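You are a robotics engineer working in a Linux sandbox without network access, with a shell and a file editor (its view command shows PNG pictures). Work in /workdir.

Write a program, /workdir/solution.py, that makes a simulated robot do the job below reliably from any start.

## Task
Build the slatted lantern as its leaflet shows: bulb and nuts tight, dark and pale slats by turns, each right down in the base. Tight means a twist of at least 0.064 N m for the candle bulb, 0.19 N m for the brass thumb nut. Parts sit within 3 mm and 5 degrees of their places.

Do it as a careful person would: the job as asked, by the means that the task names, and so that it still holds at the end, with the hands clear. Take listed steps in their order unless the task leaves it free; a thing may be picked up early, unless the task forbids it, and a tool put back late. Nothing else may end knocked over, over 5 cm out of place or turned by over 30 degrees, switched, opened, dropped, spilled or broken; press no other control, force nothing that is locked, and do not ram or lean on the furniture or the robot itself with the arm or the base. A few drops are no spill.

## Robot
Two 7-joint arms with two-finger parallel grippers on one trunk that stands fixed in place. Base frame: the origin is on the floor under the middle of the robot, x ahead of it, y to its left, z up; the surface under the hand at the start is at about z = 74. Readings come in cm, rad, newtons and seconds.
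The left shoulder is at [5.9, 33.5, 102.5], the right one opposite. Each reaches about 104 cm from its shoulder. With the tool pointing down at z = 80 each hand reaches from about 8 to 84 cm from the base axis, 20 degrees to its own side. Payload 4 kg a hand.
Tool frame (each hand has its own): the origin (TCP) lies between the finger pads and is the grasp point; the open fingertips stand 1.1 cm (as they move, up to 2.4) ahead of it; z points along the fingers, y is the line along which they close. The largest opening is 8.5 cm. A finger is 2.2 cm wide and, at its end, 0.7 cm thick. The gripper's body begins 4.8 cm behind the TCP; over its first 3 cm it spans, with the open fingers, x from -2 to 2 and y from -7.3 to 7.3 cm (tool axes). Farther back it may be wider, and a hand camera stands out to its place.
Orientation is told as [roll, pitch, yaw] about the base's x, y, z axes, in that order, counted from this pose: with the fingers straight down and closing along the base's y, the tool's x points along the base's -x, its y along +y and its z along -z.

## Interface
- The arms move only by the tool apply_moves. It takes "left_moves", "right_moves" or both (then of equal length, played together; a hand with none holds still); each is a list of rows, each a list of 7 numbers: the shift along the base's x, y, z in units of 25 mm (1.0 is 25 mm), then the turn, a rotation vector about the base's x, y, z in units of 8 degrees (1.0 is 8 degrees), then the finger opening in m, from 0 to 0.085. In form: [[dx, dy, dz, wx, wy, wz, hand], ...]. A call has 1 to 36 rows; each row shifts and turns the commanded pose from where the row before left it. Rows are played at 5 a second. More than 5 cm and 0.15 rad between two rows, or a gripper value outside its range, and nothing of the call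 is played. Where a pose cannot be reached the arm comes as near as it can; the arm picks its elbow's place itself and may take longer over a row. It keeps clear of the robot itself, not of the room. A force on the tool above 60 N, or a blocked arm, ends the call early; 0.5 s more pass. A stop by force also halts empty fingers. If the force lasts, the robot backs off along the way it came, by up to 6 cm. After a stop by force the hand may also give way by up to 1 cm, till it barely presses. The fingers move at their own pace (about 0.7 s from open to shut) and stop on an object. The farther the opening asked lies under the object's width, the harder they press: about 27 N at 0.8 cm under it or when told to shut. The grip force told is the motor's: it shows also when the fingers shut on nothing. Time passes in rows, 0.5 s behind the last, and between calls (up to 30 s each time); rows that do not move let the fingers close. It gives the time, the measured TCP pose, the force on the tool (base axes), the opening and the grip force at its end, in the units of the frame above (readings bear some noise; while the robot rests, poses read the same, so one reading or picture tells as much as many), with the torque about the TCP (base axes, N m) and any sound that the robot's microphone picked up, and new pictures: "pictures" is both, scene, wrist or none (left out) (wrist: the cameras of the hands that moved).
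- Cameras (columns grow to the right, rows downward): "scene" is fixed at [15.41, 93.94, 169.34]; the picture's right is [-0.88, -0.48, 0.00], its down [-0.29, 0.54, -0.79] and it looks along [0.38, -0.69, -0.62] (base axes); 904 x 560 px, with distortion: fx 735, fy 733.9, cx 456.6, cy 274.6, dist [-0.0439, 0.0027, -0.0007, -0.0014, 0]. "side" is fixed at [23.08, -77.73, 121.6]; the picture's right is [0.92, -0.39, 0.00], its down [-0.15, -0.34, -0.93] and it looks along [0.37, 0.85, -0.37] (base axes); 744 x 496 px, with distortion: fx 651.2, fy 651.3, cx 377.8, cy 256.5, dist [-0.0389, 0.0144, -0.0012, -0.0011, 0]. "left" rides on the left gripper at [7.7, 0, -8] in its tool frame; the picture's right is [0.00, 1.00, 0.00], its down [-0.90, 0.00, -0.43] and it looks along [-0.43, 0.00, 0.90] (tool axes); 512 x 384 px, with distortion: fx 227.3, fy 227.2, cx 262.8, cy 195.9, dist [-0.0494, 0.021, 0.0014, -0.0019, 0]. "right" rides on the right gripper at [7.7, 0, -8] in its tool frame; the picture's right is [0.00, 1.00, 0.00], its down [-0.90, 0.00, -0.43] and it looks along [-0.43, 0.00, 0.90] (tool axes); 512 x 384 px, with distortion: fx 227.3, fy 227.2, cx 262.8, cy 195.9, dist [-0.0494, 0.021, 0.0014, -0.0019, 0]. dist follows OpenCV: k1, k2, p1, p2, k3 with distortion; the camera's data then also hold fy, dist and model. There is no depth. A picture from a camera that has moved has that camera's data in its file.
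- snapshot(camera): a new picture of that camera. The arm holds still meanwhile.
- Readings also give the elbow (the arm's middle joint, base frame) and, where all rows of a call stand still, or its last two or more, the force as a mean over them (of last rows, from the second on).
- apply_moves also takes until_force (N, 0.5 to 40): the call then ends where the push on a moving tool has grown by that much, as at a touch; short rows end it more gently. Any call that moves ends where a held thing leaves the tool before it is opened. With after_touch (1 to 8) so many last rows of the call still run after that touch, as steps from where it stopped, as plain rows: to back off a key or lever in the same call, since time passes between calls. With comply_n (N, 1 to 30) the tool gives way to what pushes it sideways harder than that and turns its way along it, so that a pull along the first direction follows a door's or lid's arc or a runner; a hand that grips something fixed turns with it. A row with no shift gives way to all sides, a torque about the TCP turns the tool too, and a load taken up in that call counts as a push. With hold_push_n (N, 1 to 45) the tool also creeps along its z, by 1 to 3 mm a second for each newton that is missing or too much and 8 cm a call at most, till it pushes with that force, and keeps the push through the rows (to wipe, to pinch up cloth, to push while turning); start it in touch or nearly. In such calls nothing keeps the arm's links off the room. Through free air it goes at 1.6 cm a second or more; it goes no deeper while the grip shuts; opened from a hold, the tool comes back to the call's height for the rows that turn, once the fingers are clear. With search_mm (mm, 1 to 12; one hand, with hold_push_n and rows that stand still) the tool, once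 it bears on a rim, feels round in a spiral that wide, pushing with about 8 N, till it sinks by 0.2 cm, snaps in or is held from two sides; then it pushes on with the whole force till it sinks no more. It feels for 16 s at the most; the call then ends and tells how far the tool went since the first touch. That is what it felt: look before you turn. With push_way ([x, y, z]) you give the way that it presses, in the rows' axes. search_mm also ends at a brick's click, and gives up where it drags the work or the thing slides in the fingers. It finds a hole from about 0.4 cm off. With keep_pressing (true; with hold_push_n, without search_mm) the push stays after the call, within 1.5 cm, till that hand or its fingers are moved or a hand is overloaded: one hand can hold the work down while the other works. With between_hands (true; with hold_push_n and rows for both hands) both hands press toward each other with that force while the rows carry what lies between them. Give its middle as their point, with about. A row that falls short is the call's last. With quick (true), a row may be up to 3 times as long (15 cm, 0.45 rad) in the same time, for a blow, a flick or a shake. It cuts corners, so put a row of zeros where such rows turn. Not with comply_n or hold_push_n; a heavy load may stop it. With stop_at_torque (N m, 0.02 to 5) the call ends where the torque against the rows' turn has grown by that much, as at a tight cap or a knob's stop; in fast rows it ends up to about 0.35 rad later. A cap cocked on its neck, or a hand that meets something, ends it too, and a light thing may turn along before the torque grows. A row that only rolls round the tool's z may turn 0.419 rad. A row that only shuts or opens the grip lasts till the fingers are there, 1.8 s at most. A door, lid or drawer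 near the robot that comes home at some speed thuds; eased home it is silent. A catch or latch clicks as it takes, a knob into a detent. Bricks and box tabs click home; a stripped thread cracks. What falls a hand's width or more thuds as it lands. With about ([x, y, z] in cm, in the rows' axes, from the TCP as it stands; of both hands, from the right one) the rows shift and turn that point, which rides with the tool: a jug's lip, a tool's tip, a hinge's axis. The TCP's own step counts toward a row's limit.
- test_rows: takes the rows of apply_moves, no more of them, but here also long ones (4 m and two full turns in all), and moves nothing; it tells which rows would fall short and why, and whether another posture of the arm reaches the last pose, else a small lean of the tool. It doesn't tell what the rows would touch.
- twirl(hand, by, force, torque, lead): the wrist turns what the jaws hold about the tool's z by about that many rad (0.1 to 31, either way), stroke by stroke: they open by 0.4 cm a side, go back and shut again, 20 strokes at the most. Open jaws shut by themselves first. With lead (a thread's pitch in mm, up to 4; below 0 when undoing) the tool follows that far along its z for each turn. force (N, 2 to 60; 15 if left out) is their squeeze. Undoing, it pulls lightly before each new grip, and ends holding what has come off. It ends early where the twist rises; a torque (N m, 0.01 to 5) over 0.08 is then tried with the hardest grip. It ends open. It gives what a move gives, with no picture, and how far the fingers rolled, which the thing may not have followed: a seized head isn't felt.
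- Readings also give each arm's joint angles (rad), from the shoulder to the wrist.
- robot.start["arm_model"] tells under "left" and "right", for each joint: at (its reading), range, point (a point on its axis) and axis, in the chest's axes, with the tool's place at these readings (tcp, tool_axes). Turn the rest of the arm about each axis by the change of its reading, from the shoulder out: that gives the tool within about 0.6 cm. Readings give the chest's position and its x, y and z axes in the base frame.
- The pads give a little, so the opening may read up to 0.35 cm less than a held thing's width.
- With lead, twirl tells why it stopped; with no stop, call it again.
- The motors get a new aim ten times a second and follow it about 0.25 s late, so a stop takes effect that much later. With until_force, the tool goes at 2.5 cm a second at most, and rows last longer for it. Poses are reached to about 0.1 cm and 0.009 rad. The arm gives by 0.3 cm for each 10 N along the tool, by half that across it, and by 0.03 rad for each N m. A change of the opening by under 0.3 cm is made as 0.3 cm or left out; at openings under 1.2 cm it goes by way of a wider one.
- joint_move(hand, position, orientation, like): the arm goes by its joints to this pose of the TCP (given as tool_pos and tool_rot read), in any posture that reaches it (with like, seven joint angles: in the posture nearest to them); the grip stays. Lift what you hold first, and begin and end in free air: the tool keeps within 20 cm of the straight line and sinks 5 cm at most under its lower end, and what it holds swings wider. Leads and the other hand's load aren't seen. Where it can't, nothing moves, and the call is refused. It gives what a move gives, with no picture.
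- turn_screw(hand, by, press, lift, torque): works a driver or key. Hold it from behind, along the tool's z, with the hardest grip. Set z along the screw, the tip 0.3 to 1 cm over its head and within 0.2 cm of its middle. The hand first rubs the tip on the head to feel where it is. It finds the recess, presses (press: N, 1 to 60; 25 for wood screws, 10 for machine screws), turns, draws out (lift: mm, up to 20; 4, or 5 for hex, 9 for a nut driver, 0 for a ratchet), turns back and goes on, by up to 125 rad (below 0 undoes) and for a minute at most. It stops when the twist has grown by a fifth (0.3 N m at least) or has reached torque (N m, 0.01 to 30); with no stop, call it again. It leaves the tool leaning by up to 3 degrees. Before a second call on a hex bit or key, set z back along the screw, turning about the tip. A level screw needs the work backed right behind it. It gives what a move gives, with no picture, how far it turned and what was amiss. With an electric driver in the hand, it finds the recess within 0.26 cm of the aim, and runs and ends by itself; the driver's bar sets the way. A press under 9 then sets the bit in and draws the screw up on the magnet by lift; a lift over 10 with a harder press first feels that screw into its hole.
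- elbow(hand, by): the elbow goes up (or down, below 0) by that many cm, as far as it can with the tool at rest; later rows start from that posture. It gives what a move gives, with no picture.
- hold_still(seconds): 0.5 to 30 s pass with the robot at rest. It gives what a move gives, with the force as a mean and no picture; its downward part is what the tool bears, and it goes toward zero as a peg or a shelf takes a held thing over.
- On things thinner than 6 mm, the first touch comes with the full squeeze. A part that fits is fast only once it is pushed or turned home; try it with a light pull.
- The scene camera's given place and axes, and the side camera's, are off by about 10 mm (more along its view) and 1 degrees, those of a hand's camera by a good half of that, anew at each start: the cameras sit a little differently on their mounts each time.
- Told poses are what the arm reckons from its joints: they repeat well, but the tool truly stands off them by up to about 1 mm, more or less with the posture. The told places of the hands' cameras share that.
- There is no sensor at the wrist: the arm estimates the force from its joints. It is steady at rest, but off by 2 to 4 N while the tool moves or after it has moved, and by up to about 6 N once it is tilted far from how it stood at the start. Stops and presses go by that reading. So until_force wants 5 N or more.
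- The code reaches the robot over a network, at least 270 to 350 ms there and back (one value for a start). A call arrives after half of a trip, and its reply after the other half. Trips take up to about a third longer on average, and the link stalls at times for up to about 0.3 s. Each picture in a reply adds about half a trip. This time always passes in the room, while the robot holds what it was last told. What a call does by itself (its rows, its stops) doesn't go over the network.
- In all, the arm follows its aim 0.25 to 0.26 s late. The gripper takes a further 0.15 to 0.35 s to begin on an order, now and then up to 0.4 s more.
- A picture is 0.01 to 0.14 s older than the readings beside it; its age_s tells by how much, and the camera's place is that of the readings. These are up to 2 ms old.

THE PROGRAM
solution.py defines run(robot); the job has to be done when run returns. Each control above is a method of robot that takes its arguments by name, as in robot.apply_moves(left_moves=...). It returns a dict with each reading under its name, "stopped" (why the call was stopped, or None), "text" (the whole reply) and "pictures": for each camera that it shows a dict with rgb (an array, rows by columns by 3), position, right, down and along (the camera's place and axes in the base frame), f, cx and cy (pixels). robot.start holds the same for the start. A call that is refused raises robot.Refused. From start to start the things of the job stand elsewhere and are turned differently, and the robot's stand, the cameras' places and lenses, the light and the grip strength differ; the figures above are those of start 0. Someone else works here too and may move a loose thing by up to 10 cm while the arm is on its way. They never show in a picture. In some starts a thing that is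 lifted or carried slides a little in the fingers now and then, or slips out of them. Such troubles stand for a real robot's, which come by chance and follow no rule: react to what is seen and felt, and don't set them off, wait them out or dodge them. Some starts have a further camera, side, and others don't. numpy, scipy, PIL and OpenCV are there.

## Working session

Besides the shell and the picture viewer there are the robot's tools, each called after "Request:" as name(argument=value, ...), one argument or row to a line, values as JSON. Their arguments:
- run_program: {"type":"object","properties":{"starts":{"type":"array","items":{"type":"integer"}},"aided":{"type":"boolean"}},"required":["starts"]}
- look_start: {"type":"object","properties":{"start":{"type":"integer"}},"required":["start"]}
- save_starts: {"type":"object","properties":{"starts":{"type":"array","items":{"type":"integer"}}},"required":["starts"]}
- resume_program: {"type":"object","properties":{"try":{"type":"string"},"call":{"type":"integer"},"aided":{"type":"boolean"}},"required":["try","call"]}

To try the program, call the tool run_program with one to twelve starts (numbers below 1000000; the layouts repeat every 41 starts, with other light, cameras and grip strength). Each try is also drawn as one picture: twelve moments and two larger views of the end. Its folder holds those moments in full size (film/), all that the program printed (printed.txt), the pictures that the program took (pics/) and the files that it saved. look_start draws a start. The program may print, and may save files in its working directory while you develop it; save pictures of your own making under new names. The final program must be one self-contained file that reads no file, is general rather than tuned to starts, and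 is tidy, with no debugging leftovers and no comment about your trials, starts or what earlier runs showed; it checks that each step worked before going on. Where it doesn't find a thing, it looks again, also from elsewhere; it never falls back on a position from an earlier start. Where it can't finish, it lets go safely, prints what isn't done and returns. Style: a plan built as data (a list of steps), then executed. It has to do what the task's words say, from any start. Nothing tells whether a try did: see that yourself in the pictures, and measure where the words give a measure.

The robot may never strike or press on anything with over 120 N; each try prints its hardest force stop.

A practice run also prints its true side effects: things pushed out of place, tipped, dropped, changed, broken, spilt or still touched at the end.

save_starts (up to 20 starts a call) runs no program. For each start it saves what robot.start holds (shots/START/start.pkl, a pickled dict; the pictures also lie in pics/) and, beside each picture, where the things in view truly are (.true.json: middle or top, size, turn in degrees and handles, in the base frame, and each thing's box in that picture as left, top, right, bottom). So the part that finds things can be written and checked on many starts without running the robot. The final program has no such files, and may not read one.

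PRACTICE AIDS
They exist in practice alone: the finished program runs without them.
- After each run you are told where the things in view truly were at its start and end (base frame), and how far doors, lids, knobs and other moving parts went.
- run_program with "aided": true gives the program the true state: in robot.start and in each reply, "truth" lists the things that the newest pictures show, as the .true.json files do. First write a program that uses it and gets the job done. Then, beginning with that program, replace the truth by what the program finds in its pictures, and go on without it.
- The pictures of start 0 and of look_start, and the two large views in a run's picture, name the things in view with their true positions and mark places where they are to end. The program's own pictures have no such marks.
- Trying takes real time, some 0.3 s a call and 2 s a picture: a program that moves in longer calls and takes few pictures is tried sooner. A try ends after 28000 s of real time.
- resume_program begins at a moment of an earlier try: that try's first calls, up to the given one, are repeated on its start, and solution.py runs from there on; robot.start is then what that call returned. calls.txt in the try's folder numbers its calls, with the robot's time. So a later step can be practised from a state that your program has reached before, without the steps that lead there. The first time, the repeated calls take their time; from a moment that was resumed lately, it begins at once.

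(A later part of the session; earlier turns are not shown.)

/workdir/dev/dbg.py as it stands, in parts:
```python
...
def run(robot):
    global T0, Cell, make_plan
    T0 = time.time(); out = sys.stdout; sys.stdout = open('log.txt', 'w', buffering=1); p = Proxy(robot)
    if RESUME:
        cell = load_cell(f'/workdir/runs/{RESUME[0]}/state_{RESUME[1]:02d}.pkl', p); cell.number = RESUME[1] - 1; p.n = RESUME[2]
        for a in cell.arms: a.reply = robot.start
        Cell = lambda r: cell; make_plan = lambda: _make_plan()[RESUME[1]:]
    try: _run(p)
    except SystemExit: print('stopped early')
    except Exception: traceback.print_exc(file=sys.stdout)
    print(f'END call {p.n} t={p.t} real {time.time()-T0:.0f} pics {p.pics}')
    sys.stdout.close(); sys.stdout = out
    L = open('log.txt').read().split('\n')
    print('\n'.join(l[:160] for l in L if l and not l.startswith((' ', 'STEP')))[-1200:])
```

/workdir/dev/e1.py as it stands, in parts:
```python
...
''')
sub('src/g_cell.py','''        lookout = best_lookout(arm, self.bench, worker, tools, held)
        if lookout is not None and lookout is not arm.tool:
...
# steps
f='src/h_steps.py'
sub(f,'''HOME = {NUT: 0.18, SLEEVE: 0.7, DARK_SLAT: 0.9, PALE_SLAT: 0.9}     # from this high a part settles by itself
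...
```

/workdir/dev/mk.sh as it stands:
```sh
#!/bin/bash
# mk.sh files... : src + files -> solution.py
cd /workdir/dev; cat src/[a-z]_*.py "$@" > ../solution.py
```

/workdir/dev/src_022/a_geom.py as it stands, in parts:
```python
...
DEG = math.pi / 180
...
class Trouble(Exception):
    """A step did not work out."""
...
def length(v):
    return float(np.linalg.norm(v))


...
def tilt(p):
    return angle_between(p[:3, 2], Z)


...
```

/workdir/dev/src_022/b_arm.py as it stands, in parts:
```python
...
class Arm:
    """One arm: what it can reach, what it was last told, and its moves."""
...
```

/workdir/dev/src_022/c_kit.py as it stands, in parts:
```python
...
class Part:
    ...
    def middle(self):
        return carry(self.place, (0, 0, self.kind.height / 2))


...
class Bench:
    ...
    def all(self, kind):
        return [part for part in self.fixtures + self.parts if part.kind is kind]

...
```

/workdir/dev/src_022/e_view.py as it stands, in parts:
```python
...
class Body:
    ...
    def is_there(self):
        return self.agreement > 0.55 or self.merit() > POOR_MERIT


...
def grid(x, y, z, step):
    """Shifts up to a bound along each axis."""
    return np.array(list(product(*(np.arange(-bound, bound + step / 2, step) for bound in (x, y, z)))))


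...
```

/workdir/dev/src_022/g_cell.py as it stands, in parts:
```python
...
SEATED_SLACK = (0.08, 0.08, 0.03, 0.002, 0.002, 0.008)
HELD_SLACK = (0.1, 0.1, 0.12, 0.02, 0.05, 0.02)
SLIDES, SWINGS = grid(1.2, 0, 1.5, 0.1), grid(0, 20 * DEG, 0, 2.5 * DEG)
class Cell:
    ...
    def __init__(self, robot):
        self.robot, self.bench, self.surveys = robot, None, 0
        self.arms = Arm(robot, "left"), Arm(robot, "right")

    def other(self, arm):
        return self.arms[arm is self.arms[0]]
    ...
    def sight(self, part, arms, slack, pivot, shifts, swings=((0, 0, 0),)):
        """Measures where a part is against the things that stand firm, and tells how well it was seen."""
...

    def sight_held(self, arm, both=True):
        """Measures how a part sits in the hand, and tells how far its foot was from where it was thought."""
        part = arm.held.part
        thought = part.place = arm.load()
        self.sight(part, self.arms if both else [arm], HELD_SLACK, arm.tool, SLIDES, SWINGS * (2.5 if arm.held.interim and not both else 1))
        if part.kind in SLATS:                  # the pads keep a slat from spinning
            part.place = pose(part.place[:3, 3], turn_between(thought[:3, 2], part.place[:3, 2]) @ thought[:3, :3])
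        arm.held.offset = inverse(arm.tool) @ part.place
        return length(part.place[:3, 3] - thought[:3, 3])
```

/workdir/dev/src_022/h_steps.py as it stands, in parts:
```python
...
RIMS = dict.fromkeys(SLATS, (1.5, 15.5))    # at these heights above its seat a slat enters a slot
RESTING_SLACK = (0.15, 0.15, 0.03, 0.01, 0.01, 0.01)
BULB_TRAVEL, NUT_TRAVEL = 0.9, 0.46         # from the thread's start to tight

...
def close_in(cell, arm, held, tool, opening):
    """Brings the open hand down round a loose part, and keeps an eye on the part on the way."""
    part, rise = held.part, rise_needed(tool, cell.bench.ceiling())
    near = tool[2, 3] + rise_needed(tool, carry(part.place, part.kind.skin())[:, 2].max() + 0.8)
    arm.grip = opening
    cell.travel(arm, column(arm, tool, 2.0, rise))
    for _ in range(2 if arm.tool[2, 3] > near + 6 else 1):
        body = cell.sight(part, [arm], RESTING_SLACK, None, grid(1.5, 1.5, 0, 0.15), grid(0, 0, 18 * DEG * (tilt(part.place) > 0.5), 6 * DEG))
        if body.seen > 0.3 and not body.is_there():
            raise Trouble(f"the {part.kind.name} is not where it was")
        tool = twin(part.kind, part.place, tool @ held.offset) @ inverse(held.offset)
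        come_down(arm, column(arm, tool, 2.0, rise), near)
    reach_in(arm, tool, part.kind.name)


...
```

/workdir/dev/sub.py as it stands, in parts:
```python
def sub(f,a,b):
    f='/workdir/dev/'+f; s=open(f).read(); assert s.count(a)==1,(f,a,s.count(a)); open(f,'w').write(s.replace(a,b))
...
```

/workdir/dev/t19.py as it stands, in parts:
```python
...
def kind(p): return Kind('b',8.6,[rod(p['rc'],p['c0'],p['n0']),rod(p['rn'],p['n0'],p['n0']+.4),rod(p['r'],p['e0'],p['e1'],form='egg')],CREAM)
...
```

```bash
cd /workdir/dev; ./lg 022_start166 21 22 | cut -c1-200 | head -70;  ./lg 022_start166 24 25 | cut -c1-200 | head -70
```

```text
STEP 21 call 704 t=1793.1 real 4366: dark slat into the near side
 pick 704 right [63.68 -30.73 94.78] yaw -0 lean 35 open 2.3 cost 1.67
 sight 706 r dark slat: [64.91 -31.54 75.57] ax [-0.1 2.5] hd -0.6 moved [-0. 0.03 -0.] 0.2deg merit 0.78 seen 0.89
 sight 714 r dark slat: [60.93 8.13 95.15] ax [0.5 -0.5] hd -90.6 moved [-0.04 0.33 0.] 1.1deg merit 0.77 seen 1.00
 watch 715 [51.52 10.78 99.03] yaw -14 lean 35
 sight 718 lr dark slat: [61.27 7.91 92.42] ax [-0.2 -0.] hd -90.8 moved [0.03 -0.33 0.17] 1.3deg merit 0.75 seen 1.53 | frame off [-0.03 0.04 0.] -0.8
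 steer 719 x1 miss [-0.01 0.02 -0.04] ax [-0.08 0.22] tool [61.13 6.99 111.32] yaw 90 lean 34
 lower 721 short 1.55 miss [0.04 0.08] f [1.9 0.4 1.3] op 0.48 TOUCH
 sight 723 lr dark slat: [60.93 7.4 77.63] ax [0.9 2.5] hd -91.0 moved [-0.27 -0.53 -0.06] 2.2deg merit 0.60 seen 1.14 | frame off [-0.03 0.05 0.01] -0.9
 sight 726 lr dark slat: [61.19 7.99 92.3] ax [-0.2 0.6] hd -90.8 moved [0.29 0.65 0.03] 2.3deg merit 0.76 seen 1.49 | frame off [-0.03 0.05 0.01] -0.8
 steer 726 x0 miss [0.03 -0.01 0.07] ax [-0.15 0.11] tool [61.18 6.88 111.45] yaw 90 lean 34
 lower 728 short 1.57 miss [0.14 0.18] f [1.3 0.6 2.1] op 0.48 TOUCH
 sight 730 lr dark slat: [60.94 7.52 77.61] ax [0.8 2.1] hd -91.1 moved [-0.36 -0.52 -0.09] 2.3deg merit 0.60 seen 1.14 | frame off [-0.04 0.05 0.01] -0.9
 sight 733 lr dark slat: [60.97 8.01 92.22] ax [0.3 0.7] hd -90.5 moved [0.26 0.48 0.02] 1.8deg merit 0.75 seen 1.54 | frame off [-0.03 0.05 -0.] -0.8
 steer 734 x1 miss [0.06 0.05 -0.03] ax [0.3 0.04] tool [61.42 6.94 111.42] yaw 90 lean 34
 sight 736 lr dark slat: [61.3 8.03 92.26] ax [0.2 0.6] hd -90.3 moved [-0.03 -0.02 0.05] 0.2deg merit 0.77 seen 1.47 | frame off [-0.02 0.04 0.01] -0.8
 steer 736 x0 miss [0.02 0.03 0.02] ax [0.2 0.08] tool [61.42 6.94 111.42] yaw 90 lean 34
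 lower 738 short 1.53 miss [0.01 0.11] f [-1. 0.8 2.8] op 0.52 TOUCH
 sight 740 lr dark slat: [60.94 7.31 77.62] ax [1.1 2.9] hd -90.9 moved [-0.23 -0.66 -0.05] 2.5deg merit 0.67 seen 1.10 | frame off [-0.03 0.05 0.01] -0.9
 sight 743 lr dark slat: [61.19 7.93 92.14] ax [0.7 1.] hd -90.5 moved [0.11 0.57 -0.03] 1.9deg merit 0.74 seen 1.54 | frame off [-0.02 0.04 0.01] -0.6
 steer 744 x1 miss [0.05 -0.01 0.12] ax [0.05 -0.19] tool [61.06 6.72 111.58] yaw 90 lean 35
 lower 746 short 1.40 miss [-0.06 0.1] f [3.1 1.7 1.9] op 0.48 TOUCH
 sight 748 lr dark slat: [61.2 7.68 77.47] ax [-0.2 1.2] hd -91.0 moved [0.11 -0.28 -0.07] 1.3deg merit 0.61 seen 1.06 | frame off [-0.02 0.04 0.01] -0.7
 sight 751 lr dark slat: [61.17 8.01 92.32] ax [-0.6 0.2] hd -90.8 moved [0.08 0.35 0.07] 1.4deg merit 0.74 seen 1.53 | frame off [-0.02 0.04 0.01] -0.6
 steer 753 x2 miss [-0. 0.01 -0.02] ax [0.01 0.09] tool [61.14 6.69 111.44] yaw 90 lean 35
 lower 755 short 0.20 miss [0.04 -0.09] f [1.2 0.5 6.8] op 0.48 
 sight 757 lr dark slat: [61.41 7.83 76.28] ax [-0.8 0.5] hd -88.7 moved [0.21 0.06 -0.05] 1.6deg merit 0.62 seen 0.89 | frame off [-0.03 0.04 0.01] -0.7
 sight 761 lr dark slat: [61.29 7.84 76.25] ax [-0.3 0.4] hd -90.4 moved [0.14 -0.02 0.12] 0.5deg merit 0.59 seen 1.04 | frame off [-0.02 0.04 0.01] -0.6
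STEP 22 call 761 t=1919.4 real 4728: pale slat into the far side
STEP 24 call 807 t=2032.1 real 4964: pale slat into the right side
 pick 807 right [55.48 -21.35 94.25] yaw 0 lean 24 open 2.3 cost 1.06
 sight 809 r pale slat: [56.19 -21.1 75.58] ax [0.9 -0.4] hd 0.4 moved [0.33 0.15 0.] 0.1deg merit 0.34 seen 0.89
 sight 815 r pale slat: [68.51 0.06 95.34] ax [0.5 -0.] hd -0.4 moved [-0.24 -0.03 -0.01] 0.8deg merit 0.72 seen 1.00
 watch 816 [68.66 15.27 101.92] yaw -90 lean 35
 sight 819 lr pale slat: [68.64 0.09 92.21] ax [-0.5 -0.1] hd -0.4 moved [-0.03 -0.03 0.01] 1.0deg merit 0.76 seen 1.66 | frame off [-0.01 0.03 0.01] -0.8
 steer 822 x3 miss [-0.05 0.02 -0.] ax [-0.03 -0.09] tool [68.26 0.24 110.94] yaw 0 lean 25
 lower 824 short 1.27 miss [0.06 -0.02] f [1.9 -1.3 -0.4] op 0.48 TOUCH
 sight 826 lr pale slat: [68.97 -0.01 77.4] ax [-1.2 0.6] hd -0.3 moved [0.06 -0.15 -0.] 0.8deg merit 0.50 seen 0.69 | frame off [-0.03 0. 0.01] -1.0
 sight 829 lr pale slat: [68.77 0.14 92.35] ax [-0.9 0.2] hd -0.4 moved [0.04 0.08 0.12] 0.5deg merit 0.78 seen 1.66 | frame off [-0.03 0.02 0.01] -0.9
 steer 832 x3 miss [-0.05 0.06 0.12] ax [-0.03 0.04] tool [68.22 0.29 110.95] yaw -0 lean 25
 lower 834 short 1.34 miss [-0.13 -0.04] f [3.8 -0.6 -2.] op 0.48 TOUCH
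 sight 836 lr pale slat: [68.74 0.13 77.47] ax [-0.4 0.1] hd -0.4 moved [0.01 0.01 0.] 0.4deg merit 0.40 seen 0.69 | frame off [-0.04 0.01 0.01] -1.0
 sight 839 lr pale slat: [68.79 0.16 92.37] ax [-0.9 0.1] hd -0.3 moved [0.24 -0. -0.02] 0.8deg merit 0.79 seen 1.66 | frame off [-0.04 0.01 0.01] -0.9
 steer 842 x3 miss [0.02 -0.03 -0.02] ax [0.21 0.51] tool [68.41 0.44 110.84] yaw -0 lean 24
 lower 844 short 0.24 miss [-0.02 -0.02] f [0.7 -4.3 6.3] op 0.48 
 sight 846 lr pale slat: [68.72 0.09 76.4] ax [-0.1 0.4] hd -0.3 moved [-0.12 -0.05 0.02] 0.4deg merit 0.13 seen 0.62 | frame off [-0.03 0.01 0.01] -0.9
 sight 850 lr pale slat: [68.76 0.14 76.09] ax [-0.1 -0.1] hd -0.1 moved [-0.1 -0.02 -0.04] 0.4deg merit 0.14 seen 0.69 | frame off [-0.03 0.01 0.01] -0.8
STEP 25 call 850 t=2112.7 real 5208: pale slat into the near side
```

```bash
cd /workdir/dev; ./lg 022_start89 1 2 | cut -c1-200 | head -40;  ./lg 022_start90 1 2 | cut -c1-200 | head -40; ./lg 022_start90 12 13 | cut -c1-200 | head -50; ./lg 022_start90 14 15 | cut -c1-200 | head -50
```

```text
STEP 1 call 21 t=29.5 real 112: collar over the socket
 pick 21 left [75.98 16.89 77.47] yaw 45 lean 0 open 7.46 cost 3.00
 sight 23 l collar: [75.96 16.91 75.36] ax [-0. 0.] hd 0.0 moved [-0.02 0.02 -0.] 0.0deg merit 0.77 seen 1.00
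 sight 25 l collar: [75.93 16.95 75.36] ax [0. -0.] hd 0.0 moved [-0.03 0.03 -0.01] 0.0deg merit 0.81 seen 1.00
 sight 31 l collar: [67.26 0.9 95.41] ax [-1.7 1.8] hd 0.3 moved [0.04 0. -0.07] 1.1deg merit 0.39 seen 1.00
 watch 32 [53.87 -6.6 92.32] yaw 30 lean 35
 sight 35 lr collar: [67.14 0.98 81.39] ax [1.1 -0.1] hd -0.1 moved [0.11 -0. 0.15] 0.1deg merit 0.51 seen 1.82
 steer 36 x1 miss [0.01 0.06 0.15] ax [0.37 0.02] tool [66.92 1.03 83.53] yaw 0 lean 1
 lower 37 short 3.05 miss [0.11 -0.09] f [1.4 -0.4 1.6] op 5.69 TOUCH
 sight 39 lr collar: [67.04 0.85 80.77] ax [1. -0.2] hd -0.0 moved [-0.1 -0.03 -0.05] 1.0deg merit 0.50 seen 1.83
 sight 42 lr collar: [66.96 0.86 81.32] ax [1.5 -0.4] hd -0.0 moved [0.01 -0.01 -0.04] 0.5deg merit 0.47 seen 1.82
 steer 43 x1 miss [-0.02 0.03 -0.07] ax [0.33 -0.4] tool [66.92 1.05 83.4] yaw -0 lean 2
 lower 44 short 2.40 miss [0.14 0.03] f [2.2 -1.7 2.] op 5.69 TOUCH
 sight 46 lr collar: [67.2 1.07 80.26] ax [23. -0.8] hd 0.3 moved [0.03 0.07 0.09] 23.0deg merit 0.42 seen 1.67
 sight 49 lr collar: [67.18 0.95 81.26] ax [24. 0.2] hd 0.3 moved [0. -0.03 -0.11] 1.4deg merit 0.34 seen 1.80
 steer 51 x2 miss [-0.01 -0.01 -0.] ax [0.46 0.39] tool [66.05 1.09 83.26] yaw 0 lean 26
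 lower 52 short 1.92 miss [0.01 0.12] f [4.9 -0.4 0.6] op 5.69 TOUCH
 sight 54 lr collar: [67.14 1.18 79.57] ax [1.1 -0.5] hd 0.4 moved [0.1 0.08 -0.12] 1.0deg merit 0.27 seen 1.42
 lower 56 short -0.04 miss [0.22 0.1] f [-1. -0.6 7.] op 5.69 
 sight 58 lr collar: [67.26 1.15 77.64] ax [1.6 -0.6] hd 0.7 moved [0.02 0.07 -0.08] 1.1deg merit 0.15 seen 1.12
 sight 62 lr collar: [66.95 0.88 77.79] ax [1.1 0.7] hd 0.7 moved [-0.08 -0.1 0.03] 1.2deg merit 0.77 seen 1.52
STEP 2 call 62 t=122.4 real 329: bulb into the socket
STEP 1 call 21 t=29.9 real 115: collar over the socket
 pick 21 left [71.57 19.52 77.32] yaw 45 lean 15 open 7.46 cost 0.34
 sight 23 l collar: [71.83 19.8 75.] ax [0. -0.] hd -0.0 moved [0.04 0.06 0.] 0.0deg merit 0.80 seen 1.00
 sight 25 l collar: [71.91 19.81 75.] ax [0.4 0.2] hd -0.0 moved [0.08 0.01 -0.] 0.4deg merit 0.64 seen 1.00
 sight 31 l collar: [67.11 1.05 95.04] ax [1.7 0.6] hd 0.0 moved [-0.05 -0.01 0.08] 2.1deg merit 0.36 seen 1.00
 watch 32 [69.88 -9.93 95.7] yaw 105 lean 20
 sight 35 lr collar: [66.71 1. 81.02] ax [2.6 0.8] hd 0.0 moved [-0.22 -0.07 -0.17] 0.4deg merit 0.43 seen 1.53
 steer 36 x1 miss [0. -0.05 -0.] ax [0.06 0.26] tool [66.83 1.07 83.53] yaw -0 lean 17
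 sight 38 lr collar: [66.98 1.01 81.15] ax [0.2 -0.5] hd 0.0 moved [-0.08 0.01 0.14] 0.8deg merit 0.50 seen 1.52
 steer 39 x1 miss [0.03 0.02 -0.01] ax [-0.01 -0.6] tool [66.92 1.13 83.38] yaw 0 lean 18
 lower 40 short 3.12 miss [0.02 -0.05] f [0.3 0.3 2.9] op 5.6 TOUCH
 sight 42 lr collar: [67.11 1.06 80.49] ax [0.2 -1.3] hd 0.5 moved [0.04 0.05 -0.03] 0.7deg merit 0.53 seen 1.52
 sight 45 lr collar: [67.08 1.06 81.02] ax [0.2 -1.1] hd 0.5 moved [-0.02 -0.03 0.01] 0.2deg merit 0.51 seen 1.51
 steer 46 x1 miss [-0. -0.02 -0.07] ax [0.17 0.] tool [66.87 1.11 83.34] yaw 1 lean 18
 lower 47 short 3.08 miss [0.04 -0.02] f [1.1 0.6 1.7] op 5.6 TOUCH
 sight 49 lr collar: [67.1 1.01 80.49] ax [1. 0.2] hd 0.6 moved [0. -0.02 0.01] 0.8deg merit 0.53 seen 1.52
 lower 51 short 0.01 miss [-0.15 -0.12] f [0.2 1.7 5.1] op 5.6 
 sight 53 lr collar: [66.96 0.95 77.46] ax [2.1 -0.8] hd 0.5 moved [0.06 0.01 0.04] 1.0deg merit 0.51 seen 1.22
 sight 57 lr collar: [67.03 0.94 77.38] ax [-0.3 0.2] hd 0.5 moved [-0.03 -0.11 -0.02] 0.4deg merit 0.68 seen 1.81
STEP 2 call 57 t=117.3 real 292: bulb into the socket
STEP 12 call 397 t=1001.9 real 2349: nut onto the far right rod
 pick 397 left [50.77 14.38 77.76] yaw 0 lean 30 open 4.2 cost 0.39
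 sight 399 l nut: [51.71 14.36 75.01] ax [0. -0.] hd -0.0 moved [0.1 -0.03 0.] 0.0deg merit 0.78 seen 1.00
 sight 401 l nut: [51.87 14.34 75.01] ax [0.1 -0.] hd -0.0 moved [0.16 -0.02 0.01] 0.0deg merit 0.70 seen 1.00
 sight 409 l nut: [73.23 -4.84 94.85] ax [-4.3 0.1] hd 0.2 moved [0.39 -0.03 -0.08] 4.3deg merit 0.35 seen 1.00
 watch 411 [69.41 -19.58 105.18] yaw 75 lean 35
 sight 414 lr nut: [73.12 -4.83 92.53] ax [-1.3 0.2] hd 0.3 moved [-0.16 -0. -0.04] 3.1deg merit 0.48 seen 1.15 | top frame off [-0.05 0.13 0.03] -0.3
 steer 418 x4 miss [-0.02 0.02 0.02] ax [-1.28 0.17] tool [71.85 -4.69 95.69] yaw 0 lean 30
 lower 419 short 0.33 miss [-0.06 -0.03] f [0.2 1.3 3.9] op 2.56 TOUCH
 sight 421 lr nut: [72.74 -4.81 92.13] ax [-0.3 0.3] hd 0.2 moved [-0.06 -0.05 -0.07] 1.0deg merit 0.43 seen 1.15 | top frame off [-0.03 0.1 0.04] -0.3
 sight 425 lr nut: [72.78 -4.79 93.19] ax [-0.9 0.3] hd 0.2 moved [0.03 0. -0.03] 0.5deg merit 0.53 seen 1.24 | top frame off [-0.03 0.09 0.04] -0.3
 steer 427 x2 miss [0.05 -0.04 -0.02] ax [-0.77 0.24] tool [71.96 -4.7 95.75] yaw 0 lean 30
 lower 428 short 0.23 miss [-0.02 -0.05] f [0.3 1.9 5.6] op 2.56 
 sight 430 lr nut: [72.91 -4.77 92.4] ax [-1.2 0.1] hd 0.2 moved [0.06 0.02 0.31] 0.3deg merit 0.50 seen 1.15 | top frame off [-0. 0.04 0.02] -0.4
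 lower 432 short -0.33 miss [-0.71 -0.36] f [1.3 2. 2.8] op 2.4 
 sight 434 lr nut: [72.07 -5.07 91.65] ax [-18.3 0.4] hd 0.0 moved [-0.08 0.03 0.12] 16.8deg merit 0.20 seen 1.16 | top frame off [-0.04 0.08 0.03] -0.2
 sight 438 lr nut: [72.03 -5.09 92.74] ax [-18.5 0.7] hd 0.0 moved [0. 0.01 0.] 0.3deg merit 0.15 seen 1.18 | top frame off [-0.02 0.07 0.03] -0.2
 steer 441 x3 miss [-0.04 0.02 -0.03] ax [-1.97 0.87] tool [72.64 -4.53 95.45] yaw 0 lean 14
 sight 443 lr nut: [72.73 -4.62 92.65] ax [-1.1 0.8] hd -0.0 moved [-0.09 -0.03 -0.03] 0.9deg merit 0.71 seen 1.21 | top frame off [-0.02 0.09 0.04] -0.3
 steer 445 x2 miss [-0.06 -0.03 -0.06] ax [-1.16 0.84] tool [72.71 -4.55 95.46] yaw -0 lean 14
 lower 446 short 0.08 miss [0.05 -0.01] f [1.5 2.2 3.6] op 2.4 
 sight 448 lr nut: [72.83 -4.76 91.99] ax [1.1 0.6] hd -0.2 moved [-0.09 -0.02 0.04] 2.3deg merit 0.67 seen 1.21 | top frame off [-0.02 0.08 0.04] -0.2
 sight 452 lr nut: [72.76 -4.74 92.03] ax [1. -0.2] hd -0.2 moved [-0.11 -0.01 0.17] 1.0deg merit 0.73 seen 1.29 | top frame off [-0.02 0.08 0.03] -0.1
STEP 13 call 452 t=1091.4 real 2510: screw the far right nut tight
STEP 14 call 503 t=1260.7 real 2918: nut onto the near left rod
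 pick 503 right [48.7 -12.29 76.6] yaw 0 lean 10 open 4.2 cost 0.45
 sight 505 r nut: [48.94 -12.35 73.9] ax [0. -0.] hd 0.0 moved [-0.05 -0.06 -0.] 0.0deg merit 0.79 seen 1.00
 sight 507 r nut: [49.02 -12.37 73.91] ax [0.1 -0.] hd 0.0 moved [0.08 -0.02 0.] 0.0deg merit 0.70 seen 1.00
 sight 513 r nut: [61.12 6.73 94.44] ax [0.1 -0.] hd 0.3 moved [-0.11 -0.06 -0.52] 0.3deg merit 0.53 seen 1.00
 watch 514 [46.04 6.92 104.76] yaw -0 lean 35
 sight 517 lr nut: [61.16 6.85 92.31] ax [0.2 0.2] hd -0.3 moved [-0.08 0.07 -0.06] 0.5deg merit 0.71 seen 2.00 | top frame off [0.05 -0.01 0.02] -0.4
 steer 519 x2 miss [0.01 0.06 0.04] ax [0.46 0.45] tool [61.12 6.92 96.14] yaw -0 lean 10
 lower 520 short 0.20 miss [0.04 0.01] f [1.5 0.5 0.6] op 2.36 TOUCH
 sight 522 lr nut: [61.25 6.85 92.07] ax [1.2 0.3] hd -0.2 moved [-0.04 -0.01 0.01] 0.7deg merit 0.71 seen 2.00 | top frame off [0.05 -0. 0.03] -0.4
 sight 526 lr nut: [61.2 6.93 93.2] ax [1.6 -0.1] hd -0.2 moved [-0.02 0.07 0.01] 0.6deg merit 0.71 seen 1.94 | top frame off [0.04 0. 0.03] -0.0
 steer 527 x1 miss [-0.01 -0.04 0.] ax [0.1 -0.38] tool [61.07 6.74 96.08] yaw -0 lean 12
 lower 528 short 0.23 miss [-0.05 -0.02] f [0.5 -0.3 -3.1] op 2.36 TOUCH
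 sight 530 lr nut: [61.25 6.82 92.31] ax [0.6 -0.2] hd -0.2 moved [0.06 -0.01 0.21] 0.5deg merit 0.64 seen 2.00 | top frame off [0.04 -0.01 0.02] -0.1
 lower 532 short 0.44 miss [-0.08 -0.09] f [-0.6 0.5 7.9] op 2.36 
 sight 534 lr nut: [61.08 6.81 92.18] ax [0.5 -1.5] hd 0.1 moved [-0.08 0.05 -0.12] 0.8deg merit 0.68 seen 2.00 | top frame off [0.04 -0.01 0.03] 0.1
 sight 538 lr nut: [61.09 6.75 92.72] ax [0.6 -1.4] hd 0.0 moved [0.04 -0.03 0.] 0.1deg merit 0.69 seen 2.00 | top frame off [0.04 -0. 0.03] 0.1
 steer 539 x1 miss [-0.01 -0.02 -0.08] ax [0.64 -1.37] tool [61.02 6.82 95.9] yaw -0 lean 12
 lower 540 short 0.59 miss [-0.03 0.07] f [-0.2 -1.1 0.9] op 2.36 TOUCH
 sight 542 lr nut: [61.2 6.95 92.46] ax [1.1 -1.3] hd 0.1 moved [-0.01 0.04 0.] 0.4deg merit 0.71 seen 2.00 | top frame off [0.03 0. 0.03] 0.1
 lower 544 short 0.18 miss [0.03 0.38] f [1.5 -3.4 2.3] op 2.36 
 sight 546 lr nut: [61.21 6.98 92.04] ax [1.6 0.4] hd 0.4 moved [-0.06 -0.25 -0.01] 1.2deg merit 0.68 seen 2.00 | top frame off [0.05 0.07 0.03] -0.0
 sight 550 lr nut: [61.25 6.86 92.05] ax [0.8 -0.2] hd 0.4 moved [0.01 0.02 0.18] 0.8deg merit 0.71 seen 2.00 | top frame off [0.05 0.03 0.02] -0.1
STEP 15 call 550 t=1341.5 real 3172: screw the near left nut tight
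```

```bash
cd /workdir/dev; cat > e2.py <<'EOF'
from sub import *
sub('src/h_steps.py','''        body = cell.sight(part, [arm], RESTING_SLACK, None, grid(1.5, 1.5, 0, 0.15), grid(0, 0, 18 * DEG * (tilt(part.place) > 0.5), 6 * DEG))
        if body.seen > 0.3 and not body.is_there():
            raise Trouble(f"the {part.kind.name} is not where it was")
''','''        cell.sight_resting(arm, part)
''')
sub('src/h_steps.py','''RESTING_SLACK = (0.15, 0.15, 0.03, 0.01, 0.01, 0.01)
''','')
sub('src/g_cell.py','''HELD_SLACK =''','''RESTING_SLACK = (0.15, 0.15, 0.03, 0.01, 0.01, 0.01)
HELD_SLACK =''')
sub('src/g_cell.py','''        self.arms = Arm(robot, "left"), Arm(robot, "right")
''','''        self.arms = Arm(robot, "left"), Arm(robot, "right")
        self.dim_spots = []                     # where a close look did not show a part
''')
sub('src/g_cell.py','''    def sight_held(''','''    def sight_resting(self, arm, part):
        """Measures where a loose part lies. One that does not show has gone, unless a new survey has found it there again."""
        thought, spot = part.place, part.middle()
        body = self.sight(part, [arm], RESTING_SLACK, None, grid(1.5, 1.5, 0, 0.15), grid(0, 0, 18 * DEG * (tilt(thought) > 0.5), 6 * DEG))
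        if body.seen > 0.3 and not body.is_there():
            part.place = thought
            if all(length(spot - other) > 0.6 for other in self.dim_spots):
                self.dim_spots.append(spot)
                raise Trouble(f"the {part.kind.name} is not where it was")

    def sight_held(''')
sub('dbg.py','''        for a in cell.arms: a.reply = robot.start
''','''        for a in cell.arms: a.reply = robot.start
        cell.__dict__.setdefault('dim_spots', [])
''')
EOF
python e2.py; ls /workdir/start0/pics; cat /workdir/shots/0/pics/000_scene.true.json | head -c 1500
```

```text
000_left.json
000_left.png
000_right.json
000_right.png
000_scene.json
000_scene.png
000_side.json
000_side.png
{"time_s": 0.0, "things": [{"name": "brass collar", "centre": [53.0, 28.4, 75.9], "size": [5.7, 5.7, 1.4], "yaw": -81.0, "tilt": 0, "foot_top_z": [75.2, 76.6], "box": [424, 433, 459, 466]}, {"name": "opal shade", "centre": [68.9, 20.5, 80.7], "size": [5.0, 5.0, 11.0], "yaw": -166.0, "tilt": 0, "foot_top_z": [75.2, 86.2], "box": [366, 330, 399, 397]}, {"name": "top frame", "centre": [72.5, 33.0, 76.9], "size": [15.0, 15.0, 1.0], "yaw": -90.0, "tilt": 0, "foot_top_z": [76.4, 77.4], "box": [259, 374, 388, 472]}, {"name": "corner sleeve", "centre": [58.5, 40.0, 81.7], "size": [1.6, 1.6, 13.0], "yaw": -90.0, "tilt": 0, "foot_top_z": [75.2, 88.2], "box": [361, 432, 378, 495]}, {"name": "corner sleeve", "centre": [58.5, 34.5, 81.7], "size": [1.6, 1.6, 13.0], "yaw": -90.0, "tilt": 0, "foot_top_z": [75.2, 88.2], "box": [382, 407, 397, 469]}, {"name": "corner sleeve", "centre": [58.5, 29.0, 81.7], "size": [1.6, 1.6, 13.0], "yaw": -90.0, "tilt": 0, "foot_top_z": [75.2, 88.2], "box": [402, 382, 415, 445]}, {"name": "corner sleeve", "centre": [58.5, 23.5, 81.7], "size": [1.6, 1.6, 13.0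], "yaw": -90.0, "tilt": 0, "foot_top_z": [75.2, 88.2], "box": [420, 360, 432, 423]}, {"name": "dark slat", "centre": [56.0, -21.3, 84.4], "size": [3.2, 0.5, 17.7], "yaw": 0.0, "tilt": 1, "foot_top_z": [75.6, 93.3], "box": [541, 206, 560, 270]}, {"name": "pale slat", "centre": [65.0, -26.3, 84.4], "size": [3.2, 0.5, 17.7], "yaw": 0.0, "tilt": 1, "foot_top_z": [75.6, 93.3], "box": [514, 182, 528, 233]}, {"nam
```

View /workdir/runs/022_start166/film.png

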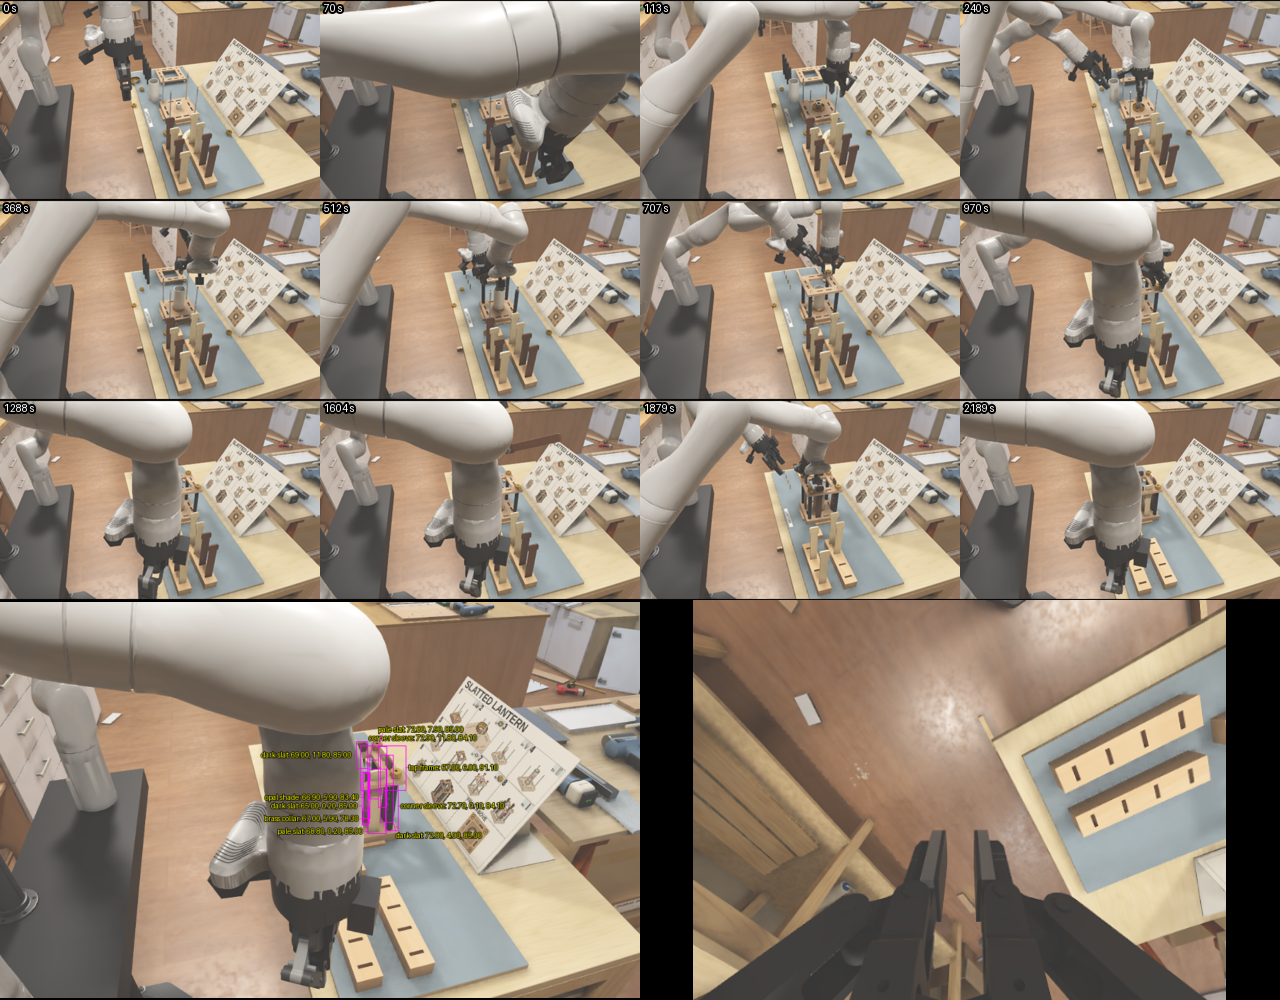

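```bash
cd /workdir/dev; export OMP_NUM_THREADS=1; timeout 200 python stub.py 0 bulb | tail -2; ./mk.sh dbg.py; rm -rf src_023; cp -r src src_023; python -m pyflakes /workdir/solution.py 2>/dev/null | head
```

```text
      cpu 0.0 sim 94
TOTAL 218 40 23
```

Request:
run_program(
  starts=[220,96,101,106],
)

```text
start 220: the program ran to its end; ended at 2154 s after 862 calls; force stops 0; side effects: none; picture: runs/023_start220/film.png
truly, at the start (base frame, cm): brass collar middle [72.9, 19.2, 75.9], turned 87.0 degrees; opal shade middle [51.9, 13.7, 80.7], turned -4.0 degrees; top frame middle [72.5, 33.0, 76.9], turned -90.0 degrees; corner sleeve middle [58.5, 40.0, 81.7], turned -90.0 degrees; corner sleeve middle [58.5, 34.5, 81.7], turned -90.0 degrees; corner sleeve middle [58.5, 29.0, 81.7], turned -90.0 degrees; corner sleeve middle [58.5, 23.5, 81.7], turned -90.0 degrees; dark slat middle [56.0, -21.3, 84.4], turned 0.0 degrees; pale slat middle [65.0, -26.3, 84.4], turned 0.0 degrees; dark slat middle [56.0, -31.3, 84.4], turned 0.0 degrees; pale slat middle [56.0, -26.3, 84.4], turned 0.0 degrees; dark slat middle [65.0, -36.3, 84.4], turned 0.0 degrees; pale slat middle [65.0, -21.3, 84.4], turned 0.0 degrees; dark slat middle [65.0, -31.3, 84.4], turned 0.0 degrees; pale slat middle [56.0, -36.3, 84.4], turned 0.0 degrees; candle bulb middle [61.5, -13.5, 79.8], turned -90.0 degrees
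truly, at the end (base frame, cm): brass collar middle [67.1, 0.9, 78.3], turned 54.0 degrees; opal shade middle [67.2, 0.8, 83.4], turned -4.0 degrees; top frame middle [67.1, 0.9, 91.1], turned -91.0 degrees; corner sleeve middle [61.3, -4.8, 84.1], turned -113.0 degrees; corner sleeve middle [61.4, 6.8, 84.1], turned -98.0 degrees; corner sleeve middle [72.8, -4.9, 84.1], turned -127.0 degrees; corner sleeve middle [72.9, 6.6, 84.1], turned -98.0 degrees; dark slat middle [56.0, -21.2, 84.4], turned 0.0 degrees; pale slat middle [65.0, -26.2, 84.4], turned 0.0 degrees; dark slat middle [56.0, -31.2, 84.4], turned 0.0 degrees; pale slat middle [56.0, -26.2, 84.4], turned 0.0 degrees; dark slat middle [65.0, -36.2, 84.4], turned 0.0 degrees; pale slat middle [65.0, -21.2, 84.4], turned 0.0 degrees; dark slat middle [65.0, -31.2, 84.4], turned 0.0 degrees; pale slat middle [56.0, -36.2, 84.4], turned 0.0 degrees; candle bulb middle [67.1, 1.0, 83.0], turned -69.0 degrees
collar over the socket: the brass collar slipped out of the left hand
nut onto the near right rod: the thumb nut is not where it was
nut onto the near right rod: the thumb nut is not seen in its place
nut onto the near right rod: no thumb nut is in sight
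nut onto the near right rod: no thumb nut is in sight
nut onto the near right rod: no thumb nut is in sight
nut onto the near right rod: no thumb nut is in sight
nut onto the near right rod: no thumb nut is in sight
nut onto the near right rod: no thumb nut is in sight
Not done: nut onto the near right rod; screw the near right nut tight; dark slat into the far side; dark slat into the left side; dark slat into the right side;
END call 862 t=2153.6 real 4673 pics 313

start 96: the program ran to its end; ended at 2071 s after 857 calls; force stops 0; side effects: none; picture: runs/023_start96/film.png
truly, at the start (base frame, cm): brass collar middle [76.0, 17.0, 75.9], turned -90.0 degrees; opal shade middle [68.0, 18.0, 80.7], turned -10.0 degrees; top frame middle [72.5, 33.0, 76.9], turned -90.0 degrees; corner sleeve middle [58.5, 40.0, 81.7], turned -90.0 degrees; corner sleeve middle [58.5, 34.5, 81.7], turned -90.0 degrees; corner sleeve middle [58.5, 29.0, 81.7], turned -90.0 degrees; corner sleeve middle [58.5, 23.5, 81.7], turned -90.0 degrees; dark slat middle [56.0, -21.3, 84.4], turned 0.0 degrees; pale slat middle [65.0, -26.3, 84.4], turned 0.0 degrees; dark slat middle [56.0, -31.3, 84.4], turned 0.0 degrees; pale slat middle [56.0, -26.3, 84.4], turned 0.0 degrees; dark slat middle [65.0, -36.3, 84.4], turned 0.0 degrees; pale slat middle [65.0, -21.3, 84.4], turned 0.0 degrees; dark slat middle [65.0, -31.3, 84.4], turned 0.0 degrees; pale slat middle [56.0, -36.3, 84.4], turned 0.0 degrees; candle bulb middle [65.4, -14.2, 77.0], turned 88.0 degrees
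truly, at the end (base frame, cm): brass collar middle [66.9, 0.9, 78.3], turned -123.0 degrees; opal shade middle [67.0, 0.9, 83.4], turned -23.0 degrees; top frame middle [66.9, 0.9, 91.1], turned -91.0 degrees; corner sleeve middle [61.1, -4.7, 84.1], turned -107.0 degrees; corner sleeve middle [61.2, 6.7, 84.1], turned -101.0 degrees; corner sleeve middle [72.7, -5.0, 84.1], turned -124.0 degrees; corner sleeve middle [72.8, 6.7, 84.1], turned -96.0 degrees; dark slat middle [68.9, 6.7, 85.0], turned -1.0 degrees; pale slat middle [65.1, 6.7, 85.0], turned 0.0 degrees; dark slat middle [65.0, -4.8, 85.0], turned -1.0 degrees; pale slat middle [68.8, -4.9, 85.0], turned 0.0 degrees; dark slat middle [61.2, 2.9, 85.0], turned 90.0 degrees; pale slat middle [72.7, 2.8, 85.0], turned 89.0 degrees; dark slat middle [72.7, -1.0, 85.0], turned 90.0 degrees; pale slat middle [61.1, -0.9, 85.0], turned 90.0 degrees; candle bulb middle [66.9, 0.9, 83.0], turned 27.0 degrees
nut onto the far left rod: the left arm stopped: stopped in row 5 (left hand): the held thing left the tool; the commanded pose is now the measured one
pale slat into the far side: the right arm stopped: stopped in row 5 (right hand): the held thing left the tool; the commanded pose is now the measured one
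The lantern is built.
END call 857 t=2071.2 real 4351 pics 268

start 101: the program ran to its end; ended at 2327 s after 901 calls; force stops 0; side effects: none; picture: runs/023_start101/film.png
truly, at the start (base frame, cm): brass collar middle [74.9, 20.0, 75.9], turned 154.0 degrees; opal shade middle [65.8, 19.4, 80.7], turned 94.0 degrees; top frame middle [72.5, 33.0, 76.9], turned -90.0 degrees; corner sleeve middle [58.5, 40.0, 81.7], turned -90.0 degrees; corner sleeve middle [58.5, 34.5, 81.7], turned -90.0 degrees; corner sleeve middle [58.5, 29.0, 81.7], turned -90.0 degrees; corner sleeve middle [58.5, 23.5, 81.7], turned -90.0 degrees; dark slat middle [56.0, -21.3, 84.4], turned 0.0 degrees; pale slat middle [65.0, -26.3, 84.4], turned 0.0 degrees; dark slat middle [56.0, -31.3, 84.4], turned 0.0 degrees; pale slat middle [56.0, -26.3, 84.4], turned 0.0 degrees; dark slat middle [65.0, -36.3, 84.4], turned 0.0 degrees; pale slat middle [65.0, -21.3, 84.4], turned 0.0 degrees; dark slat middle [65.0, -31.3, 84.4], turned 0.0 degrees; pale slat middle [56.0, -36.3, 84.4], turned 0.0 degrees; candle bulb middle [59.7, -8.1, 78.4], turned 12.0 degrees
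truly, at the end (base frame, cm): brass collar middle [67.0, 0.9, 78.3], turned 107.0 degrees; opal shade middle [67.1, 0.9, 83.4], turned 79.0 degrees; top frame middle [67.0, 1.0, 91.1], turned -91.0 degrees; corner sleeve middle [61.1, -4.7, 84.1], turned -110.0 degrees; corner sleeve middle [61.3, 6.9, 84.1], turned -104.0 degrees; corner sleeve middle [72.7, -4.9, 84.1], turned -121.0 degrees; corner sleeve middle [72.9, 6.7, 84.1], turned -91.0 degrees; dark slat middle [69.0, 6.7, 85.0], turned 0.0 degrees; pale slat middle [65.2, 6.8, 85.0], turned 0.0 degrees; dark slat middle [65.0, -4.7, 85.0], turned -1.0 degrees; pale slat middle [68.8, -4.8, 85.0], turned -1.0 degrees; dark slat middle [61.2, 3.0, 85.0], turned 90.0 degrees; pale slat middle [72.8, 2.7, 85.0], turned 89.0 degrees; dark slat middle [72.8, -1.0, 85.0], turned 89.0 degrees; pale slat middle [61.2, -0.8, 85.0], turned 90.0 degrees; candle bulb middle [67.0, 1.0, 83.0], turned 75.0 degrees
nut onto the far right rod: the right arm stopped: stopped in row 7 (right hand): the held thing left the tool; the commanded pose is now the measured one
nut onto the near right rod: the thumb nut is not where it was
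nut onto the near right rod: the thumb nut is not where it was
The lantern is built.
END call 901 t=2327.0 real 4932 pics 293

start 106: the program ran to its end; ended at 2115 s after 905 calls; force stops 0; side effects: none; picture: runs/023_start106/film.png
truly, at the start (base frame, cm): brass collar middle [73.3, 22.2, 75.9], turned 94.0 degrees; opal shade middle [52.2, 41.2, 80.7], turned -169.0 degrees; top frame middle [72.5, 38.0, 76.9], turned -90.0 degrees; corner sleeve middle [58.5, 45.0, 81.7], turned -90.0 degrees; corner sleeve middle [58.5, 39.5, 81.7], turned -90.0 degrees; corner sleeve middle [58.5, 34.0, 81.7], turned -90.0 degrees; corner sleeve middle [58.5, 28.5, 81.7], turned -90.0 degrees; dark slat middle [56.0, -16.4, 84.4], turned 0.0 degrees; pale slat middle [65.0, -21.4, 84.4], turned 0.0 degrees; dark slat middle [56.0, -26.4, 84.4], turned 0.0 degrees; pale slat middle [56.0, -21.4, 84.4], turned 0.0 degrees; dark slat middle [65.0, -31.4, 84.4], turned 0.0 degrees; pale slat middle [65.0, -16.4, 84.4], turned 0.0 degrees; dark slat middle [65.0, -26.4, 84.4], turned 0.0 degrees; pale slat middle [56.0, -31.4, 84.4], turned 0.0 degrees; candle bulb middle [55.8, -9.2, 77.0], turned 166.0 degrees
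truly, at the end (base frame, cm): brass collar middle [67.0, 6.0, 78.3], turned 59.0 degrees; opal shade middle [67.0, 6.1, 83.4], turned 161.0 degrees; top frame middle [67.0, 5.9, 91.1], turned 179.0 degrees; corner sleeve middle [61.1, 0.2, 84.1], turned -135.0 degrees; corner sleeve middle [61.3, 11.8, 84.1], turned -104.0 degrees; corner sleeve middle [72.8, 0.1, 84.1], turned -124.0 degrees; corner sleeve middle [72.9, 11.7, 84.1], turned -112.0 degrees; dark slat middle [72.8, 4.0, 85.0], turned -91.0 degrees; pale slat middle [65.2, 11.8, 85.0], turned 0.0 degrees; dark slat middle [65.1, 0.2, 85.0], turned 0.0 degrees; pale slat middle [68.9, 0.1, 85.0], turned -1.0 degrees; dark slat middle [61.2, 7.9, 85.0], turned 90.0 degrees; pale slat middle [72.9, 7.8, 85.0], turned 89.0 degrees; dark slat middle [69.0, 11.7, 85.0], turned 0.0 degrees; pale slat middle [61.2, 4.1, 85.0], turned 89.0 degrees; candle bulb middle [67.0, 6.0, 83.0], turned -135.0 degrees
collar over the socket: the brass collar is not where it was
collar over the socket: the left arm stopped: the arm fell short
frame onto the rods: the left arm stopped: stopped in row 7 (left hand): the held thing left the tool; the commanded pose is now the measured one
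The lantern is built.
END call 905 t=2115.2 real 4585 pics 287
```

```bash
cd /workdir/dev; ./lg 023_start220 16 | cut -c1-220 | head -110
```

```text
STEP 16 call 608 t=1539.2 real 3473: nut onto the near right rod
 pick 608 left [46.02 18.51 76.39] yaw 30 lean 60 open 4.2 cost 2.99
 sight 611 l nut: [47.38 19.3 75.69] ax [-0.6 0.1] hd 0.0 moved [0. 0. 0.] 0.0deg merit 0.00 seen 0.00
 sight 613 l nut: [47.29 19.41 75.69] ax [-0.6 0.1] hd 0.0 moved [-0.08 0.11 -0.] 0.0deg merit 0.09 seen 1.00
nut onto the near right rod: the nut is not where it was
 RECOVER 613
 survey lantern [67.08 0.93 77.58] ax [0. 0.] hd -0.0
 pick 638 left [46.05 18.47 76.39] yaw 30 lean 60 open 4.2 cost 2.99
 sight 640 l nut: [47.4 19.26 75.69] ax [-0.5 0.3] hd 0.0 moved [0. 0. 0.] 0.0deg merit 0.00 seen 0.00
 sight 642 l nut: [47.29 19.36 75.68] ax [-0.5 0.3] hd 0.0 moved [-0.12 0.1 -0.01] 0.0deg merit 0.08 seen 1.00
 sight 648 l nut: [60.28 15.79 96.26] ax [-79.4 -2.7] hd -88.0 moved [-0.08 0.05 0.01] 2.1deg merit 0.64 seen 1.00
 watch 650 [52.65 8.69 86.65] yaw 45 lean 35
 sight 653 lr nut: [59.91 16.01 77.9] ax [-88.1 -0.3] hd -89.7 moved [-0.08 -0.08 -0.01] 0.4deg merit 0.67 seen 1.89 | top frame off [-0.01 0.03 0.] -0.1
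 steer 655 x2 miss [0.04 0.05 0.09] ax [0. -0.31] tool [60.91 16. 79.49] yaw -0 lean 28
 lower 656 short -0.07 miss [0.13 0.11] f [1. 0. 3.3] op 2.42 
 sight 658 lr nut: [60.2 16.01 76.31] ax [-88.8 0.8] hd -90.8 moved [-0.02 -0.03 0.02] 1.3deg merit 0.64 seen 1.87 | top frame off [-0.02 0.03 0.] -0.1
 pick 660 left [57.59 16.05 77.81] yaw -1 lean 46 open 4.2 cost 0.69
 sight 663 l nut: [60.2 16.01 76.31] ax [-88.8 0.8] hd -90.8 moved [0. 0. 0.] 0.0deg merit 0.00 seen 0.00
 sight 665 l nut: [60.59 16.13 76.36] ax [-88.9 0.8] hd -90.8 moved [0.39 0.12 0.04] 0.0deg merit 0.55 seen 1.00
 sight 672 l nut: [54.34 2.11 95.4] ax [-6.4 -5.7] hd -0.4 moved [0.22 0.1 0.14] 8.5deg merit 0.80 seen 1.00
 watch 672 [44.88 -44.01 103.05] yaw -30 lean 0
 sight 675 lr nut: [54.27 2.04 76.87] ax [-6.6 -6.6] hd -0.6 moved [-0.05 -0.02 0.08] 0.5deg merit 0.83 seen 1.00 | top frame off [0. 0. 0.] 0.0
 steer 680 x5 miss [0.08 0.04 0.03] ax [-0.02 0.02] tool [53.19 1.09 79.35] yaw -135 lean 36
 lower 681 short -0.04 miss [0.11 0.02] f [-2.8 2.7 4.3] op 2.38 
 sight 683 lr nut: [54.2 1.94 75.18] ax [-0.3 -0.1] hd -0.1 moved [0.01 -0.01 0.04] 0.2deg merit 0.81 seen 1.00 | top frame off [0. 0. 0.] 0.0
 pick 685 right [53.77 1.82 77.91] yaw 15 lean 15 open 4.2 cost 0.15
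 sight 688 r nut: [54.09 1.86 75.18] ax [-0.3 -0.1] hd -0.1 moved [-0.11 -0.08 -0.] 0.0deg merit 0.82 seen 1.00
 sight 690 r nut: [53.93 1.87 75.17] ax [-0.3 -0.1] hd -0.1 moved [-0.16 0.01 -0.] 0.1deg merit 0.64 seen 1.00
 sight 696 r nut: [61.38 -4.94 95.21] ax [0.1 0.] hd -0.2 moved [0.05 -0.06 0.12] 0.1deg merit 0.75 seen 1.00
 watch 697 [61.14 10.39 105.63] yaw -90 lean 35
 sight 700 lr nut: [61.19 -4.96 93.02] ax [1.4 -0.4] hd -0.2 moved [-0.13 -0.01 0.] 1.5deg merit 0.74 seen 1.11 | top frame off [0.01 -0.02 0.02] -0.7
 steer 701 x1 miss [-0. 0.02 0.02] ax [1.43 -0.28] tool [60.94 -4.66 95.49] yaw -15 lean 15
 lower 702 short 0.31 miss [0.06 0.05] f [-1.9 0.4 3.4] op 2.42 TOUCH
 sight 704 lr nut: [61.66 -4.88 92.08] ax [13.3 -3.4] hd 0.4 moved [0.32 -0.06 -0.27] 12.7deg merit 0.63 seen 1.11 | top frame off [0.02 -0.02 0.02] -0.7
 SOUND 705 heard: thud, thud
 sight 708 lr nut: [61.08 -4.87 92.35] ax [-0.1 -0.] hd -0.0 moved [-0.2 -0. 0.31] 0.1deg merit 0.05 seen 1.77 | top frame off [0.02 -0.02 0.02] -0.7
nut onto the near right rod: the nut is not seen in its place
 RECOVER 708
 survey lantern [67.08 0.93 77.58] ax [0. 0.] hd -0.0
nut onto the near right rod: no nut is in sight
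 RECOVER 732
 survey lantern [67.08 0.93 77.58] ax [0. 0.] hd -0.0
nut onto the near right rod: no nut is in sight
 RECOVER 758
 survey lantern [67.08 0.93 77.58] ax [0. 0.] hd -0.0
nut onto the near right rod: no nut is in sight
 RECOVER 783
 survey lantern [67.08 0.93 77.58] ax [0. 0.] hd -0.0
nut onto the near right rod: no nut is in sight
 RECOVER 808
 survey lantern [67.08 0.93 77.58] ax [0. 0.] hd -0.0
nut onto the near right rod: no nut is in sight
 RECOVER 834
 survey lantern [67.08 0.93 77.58] ax [0. 0.] hd -0.0
nut onto the near right rod: no nut is in sight
STEP 17 call 859 t=2132.6 real 4642: let go
STEP 18 call 859 t=2132.6 real 4642: hands clear
Not done: nut onto the near right rod; screw the near right nut tight; dark slat into the far side; dark slat into the left side; dark slat into the right side; dark slat into the near side;
END call 862 t=2153.6 real 4673 pics 313
```

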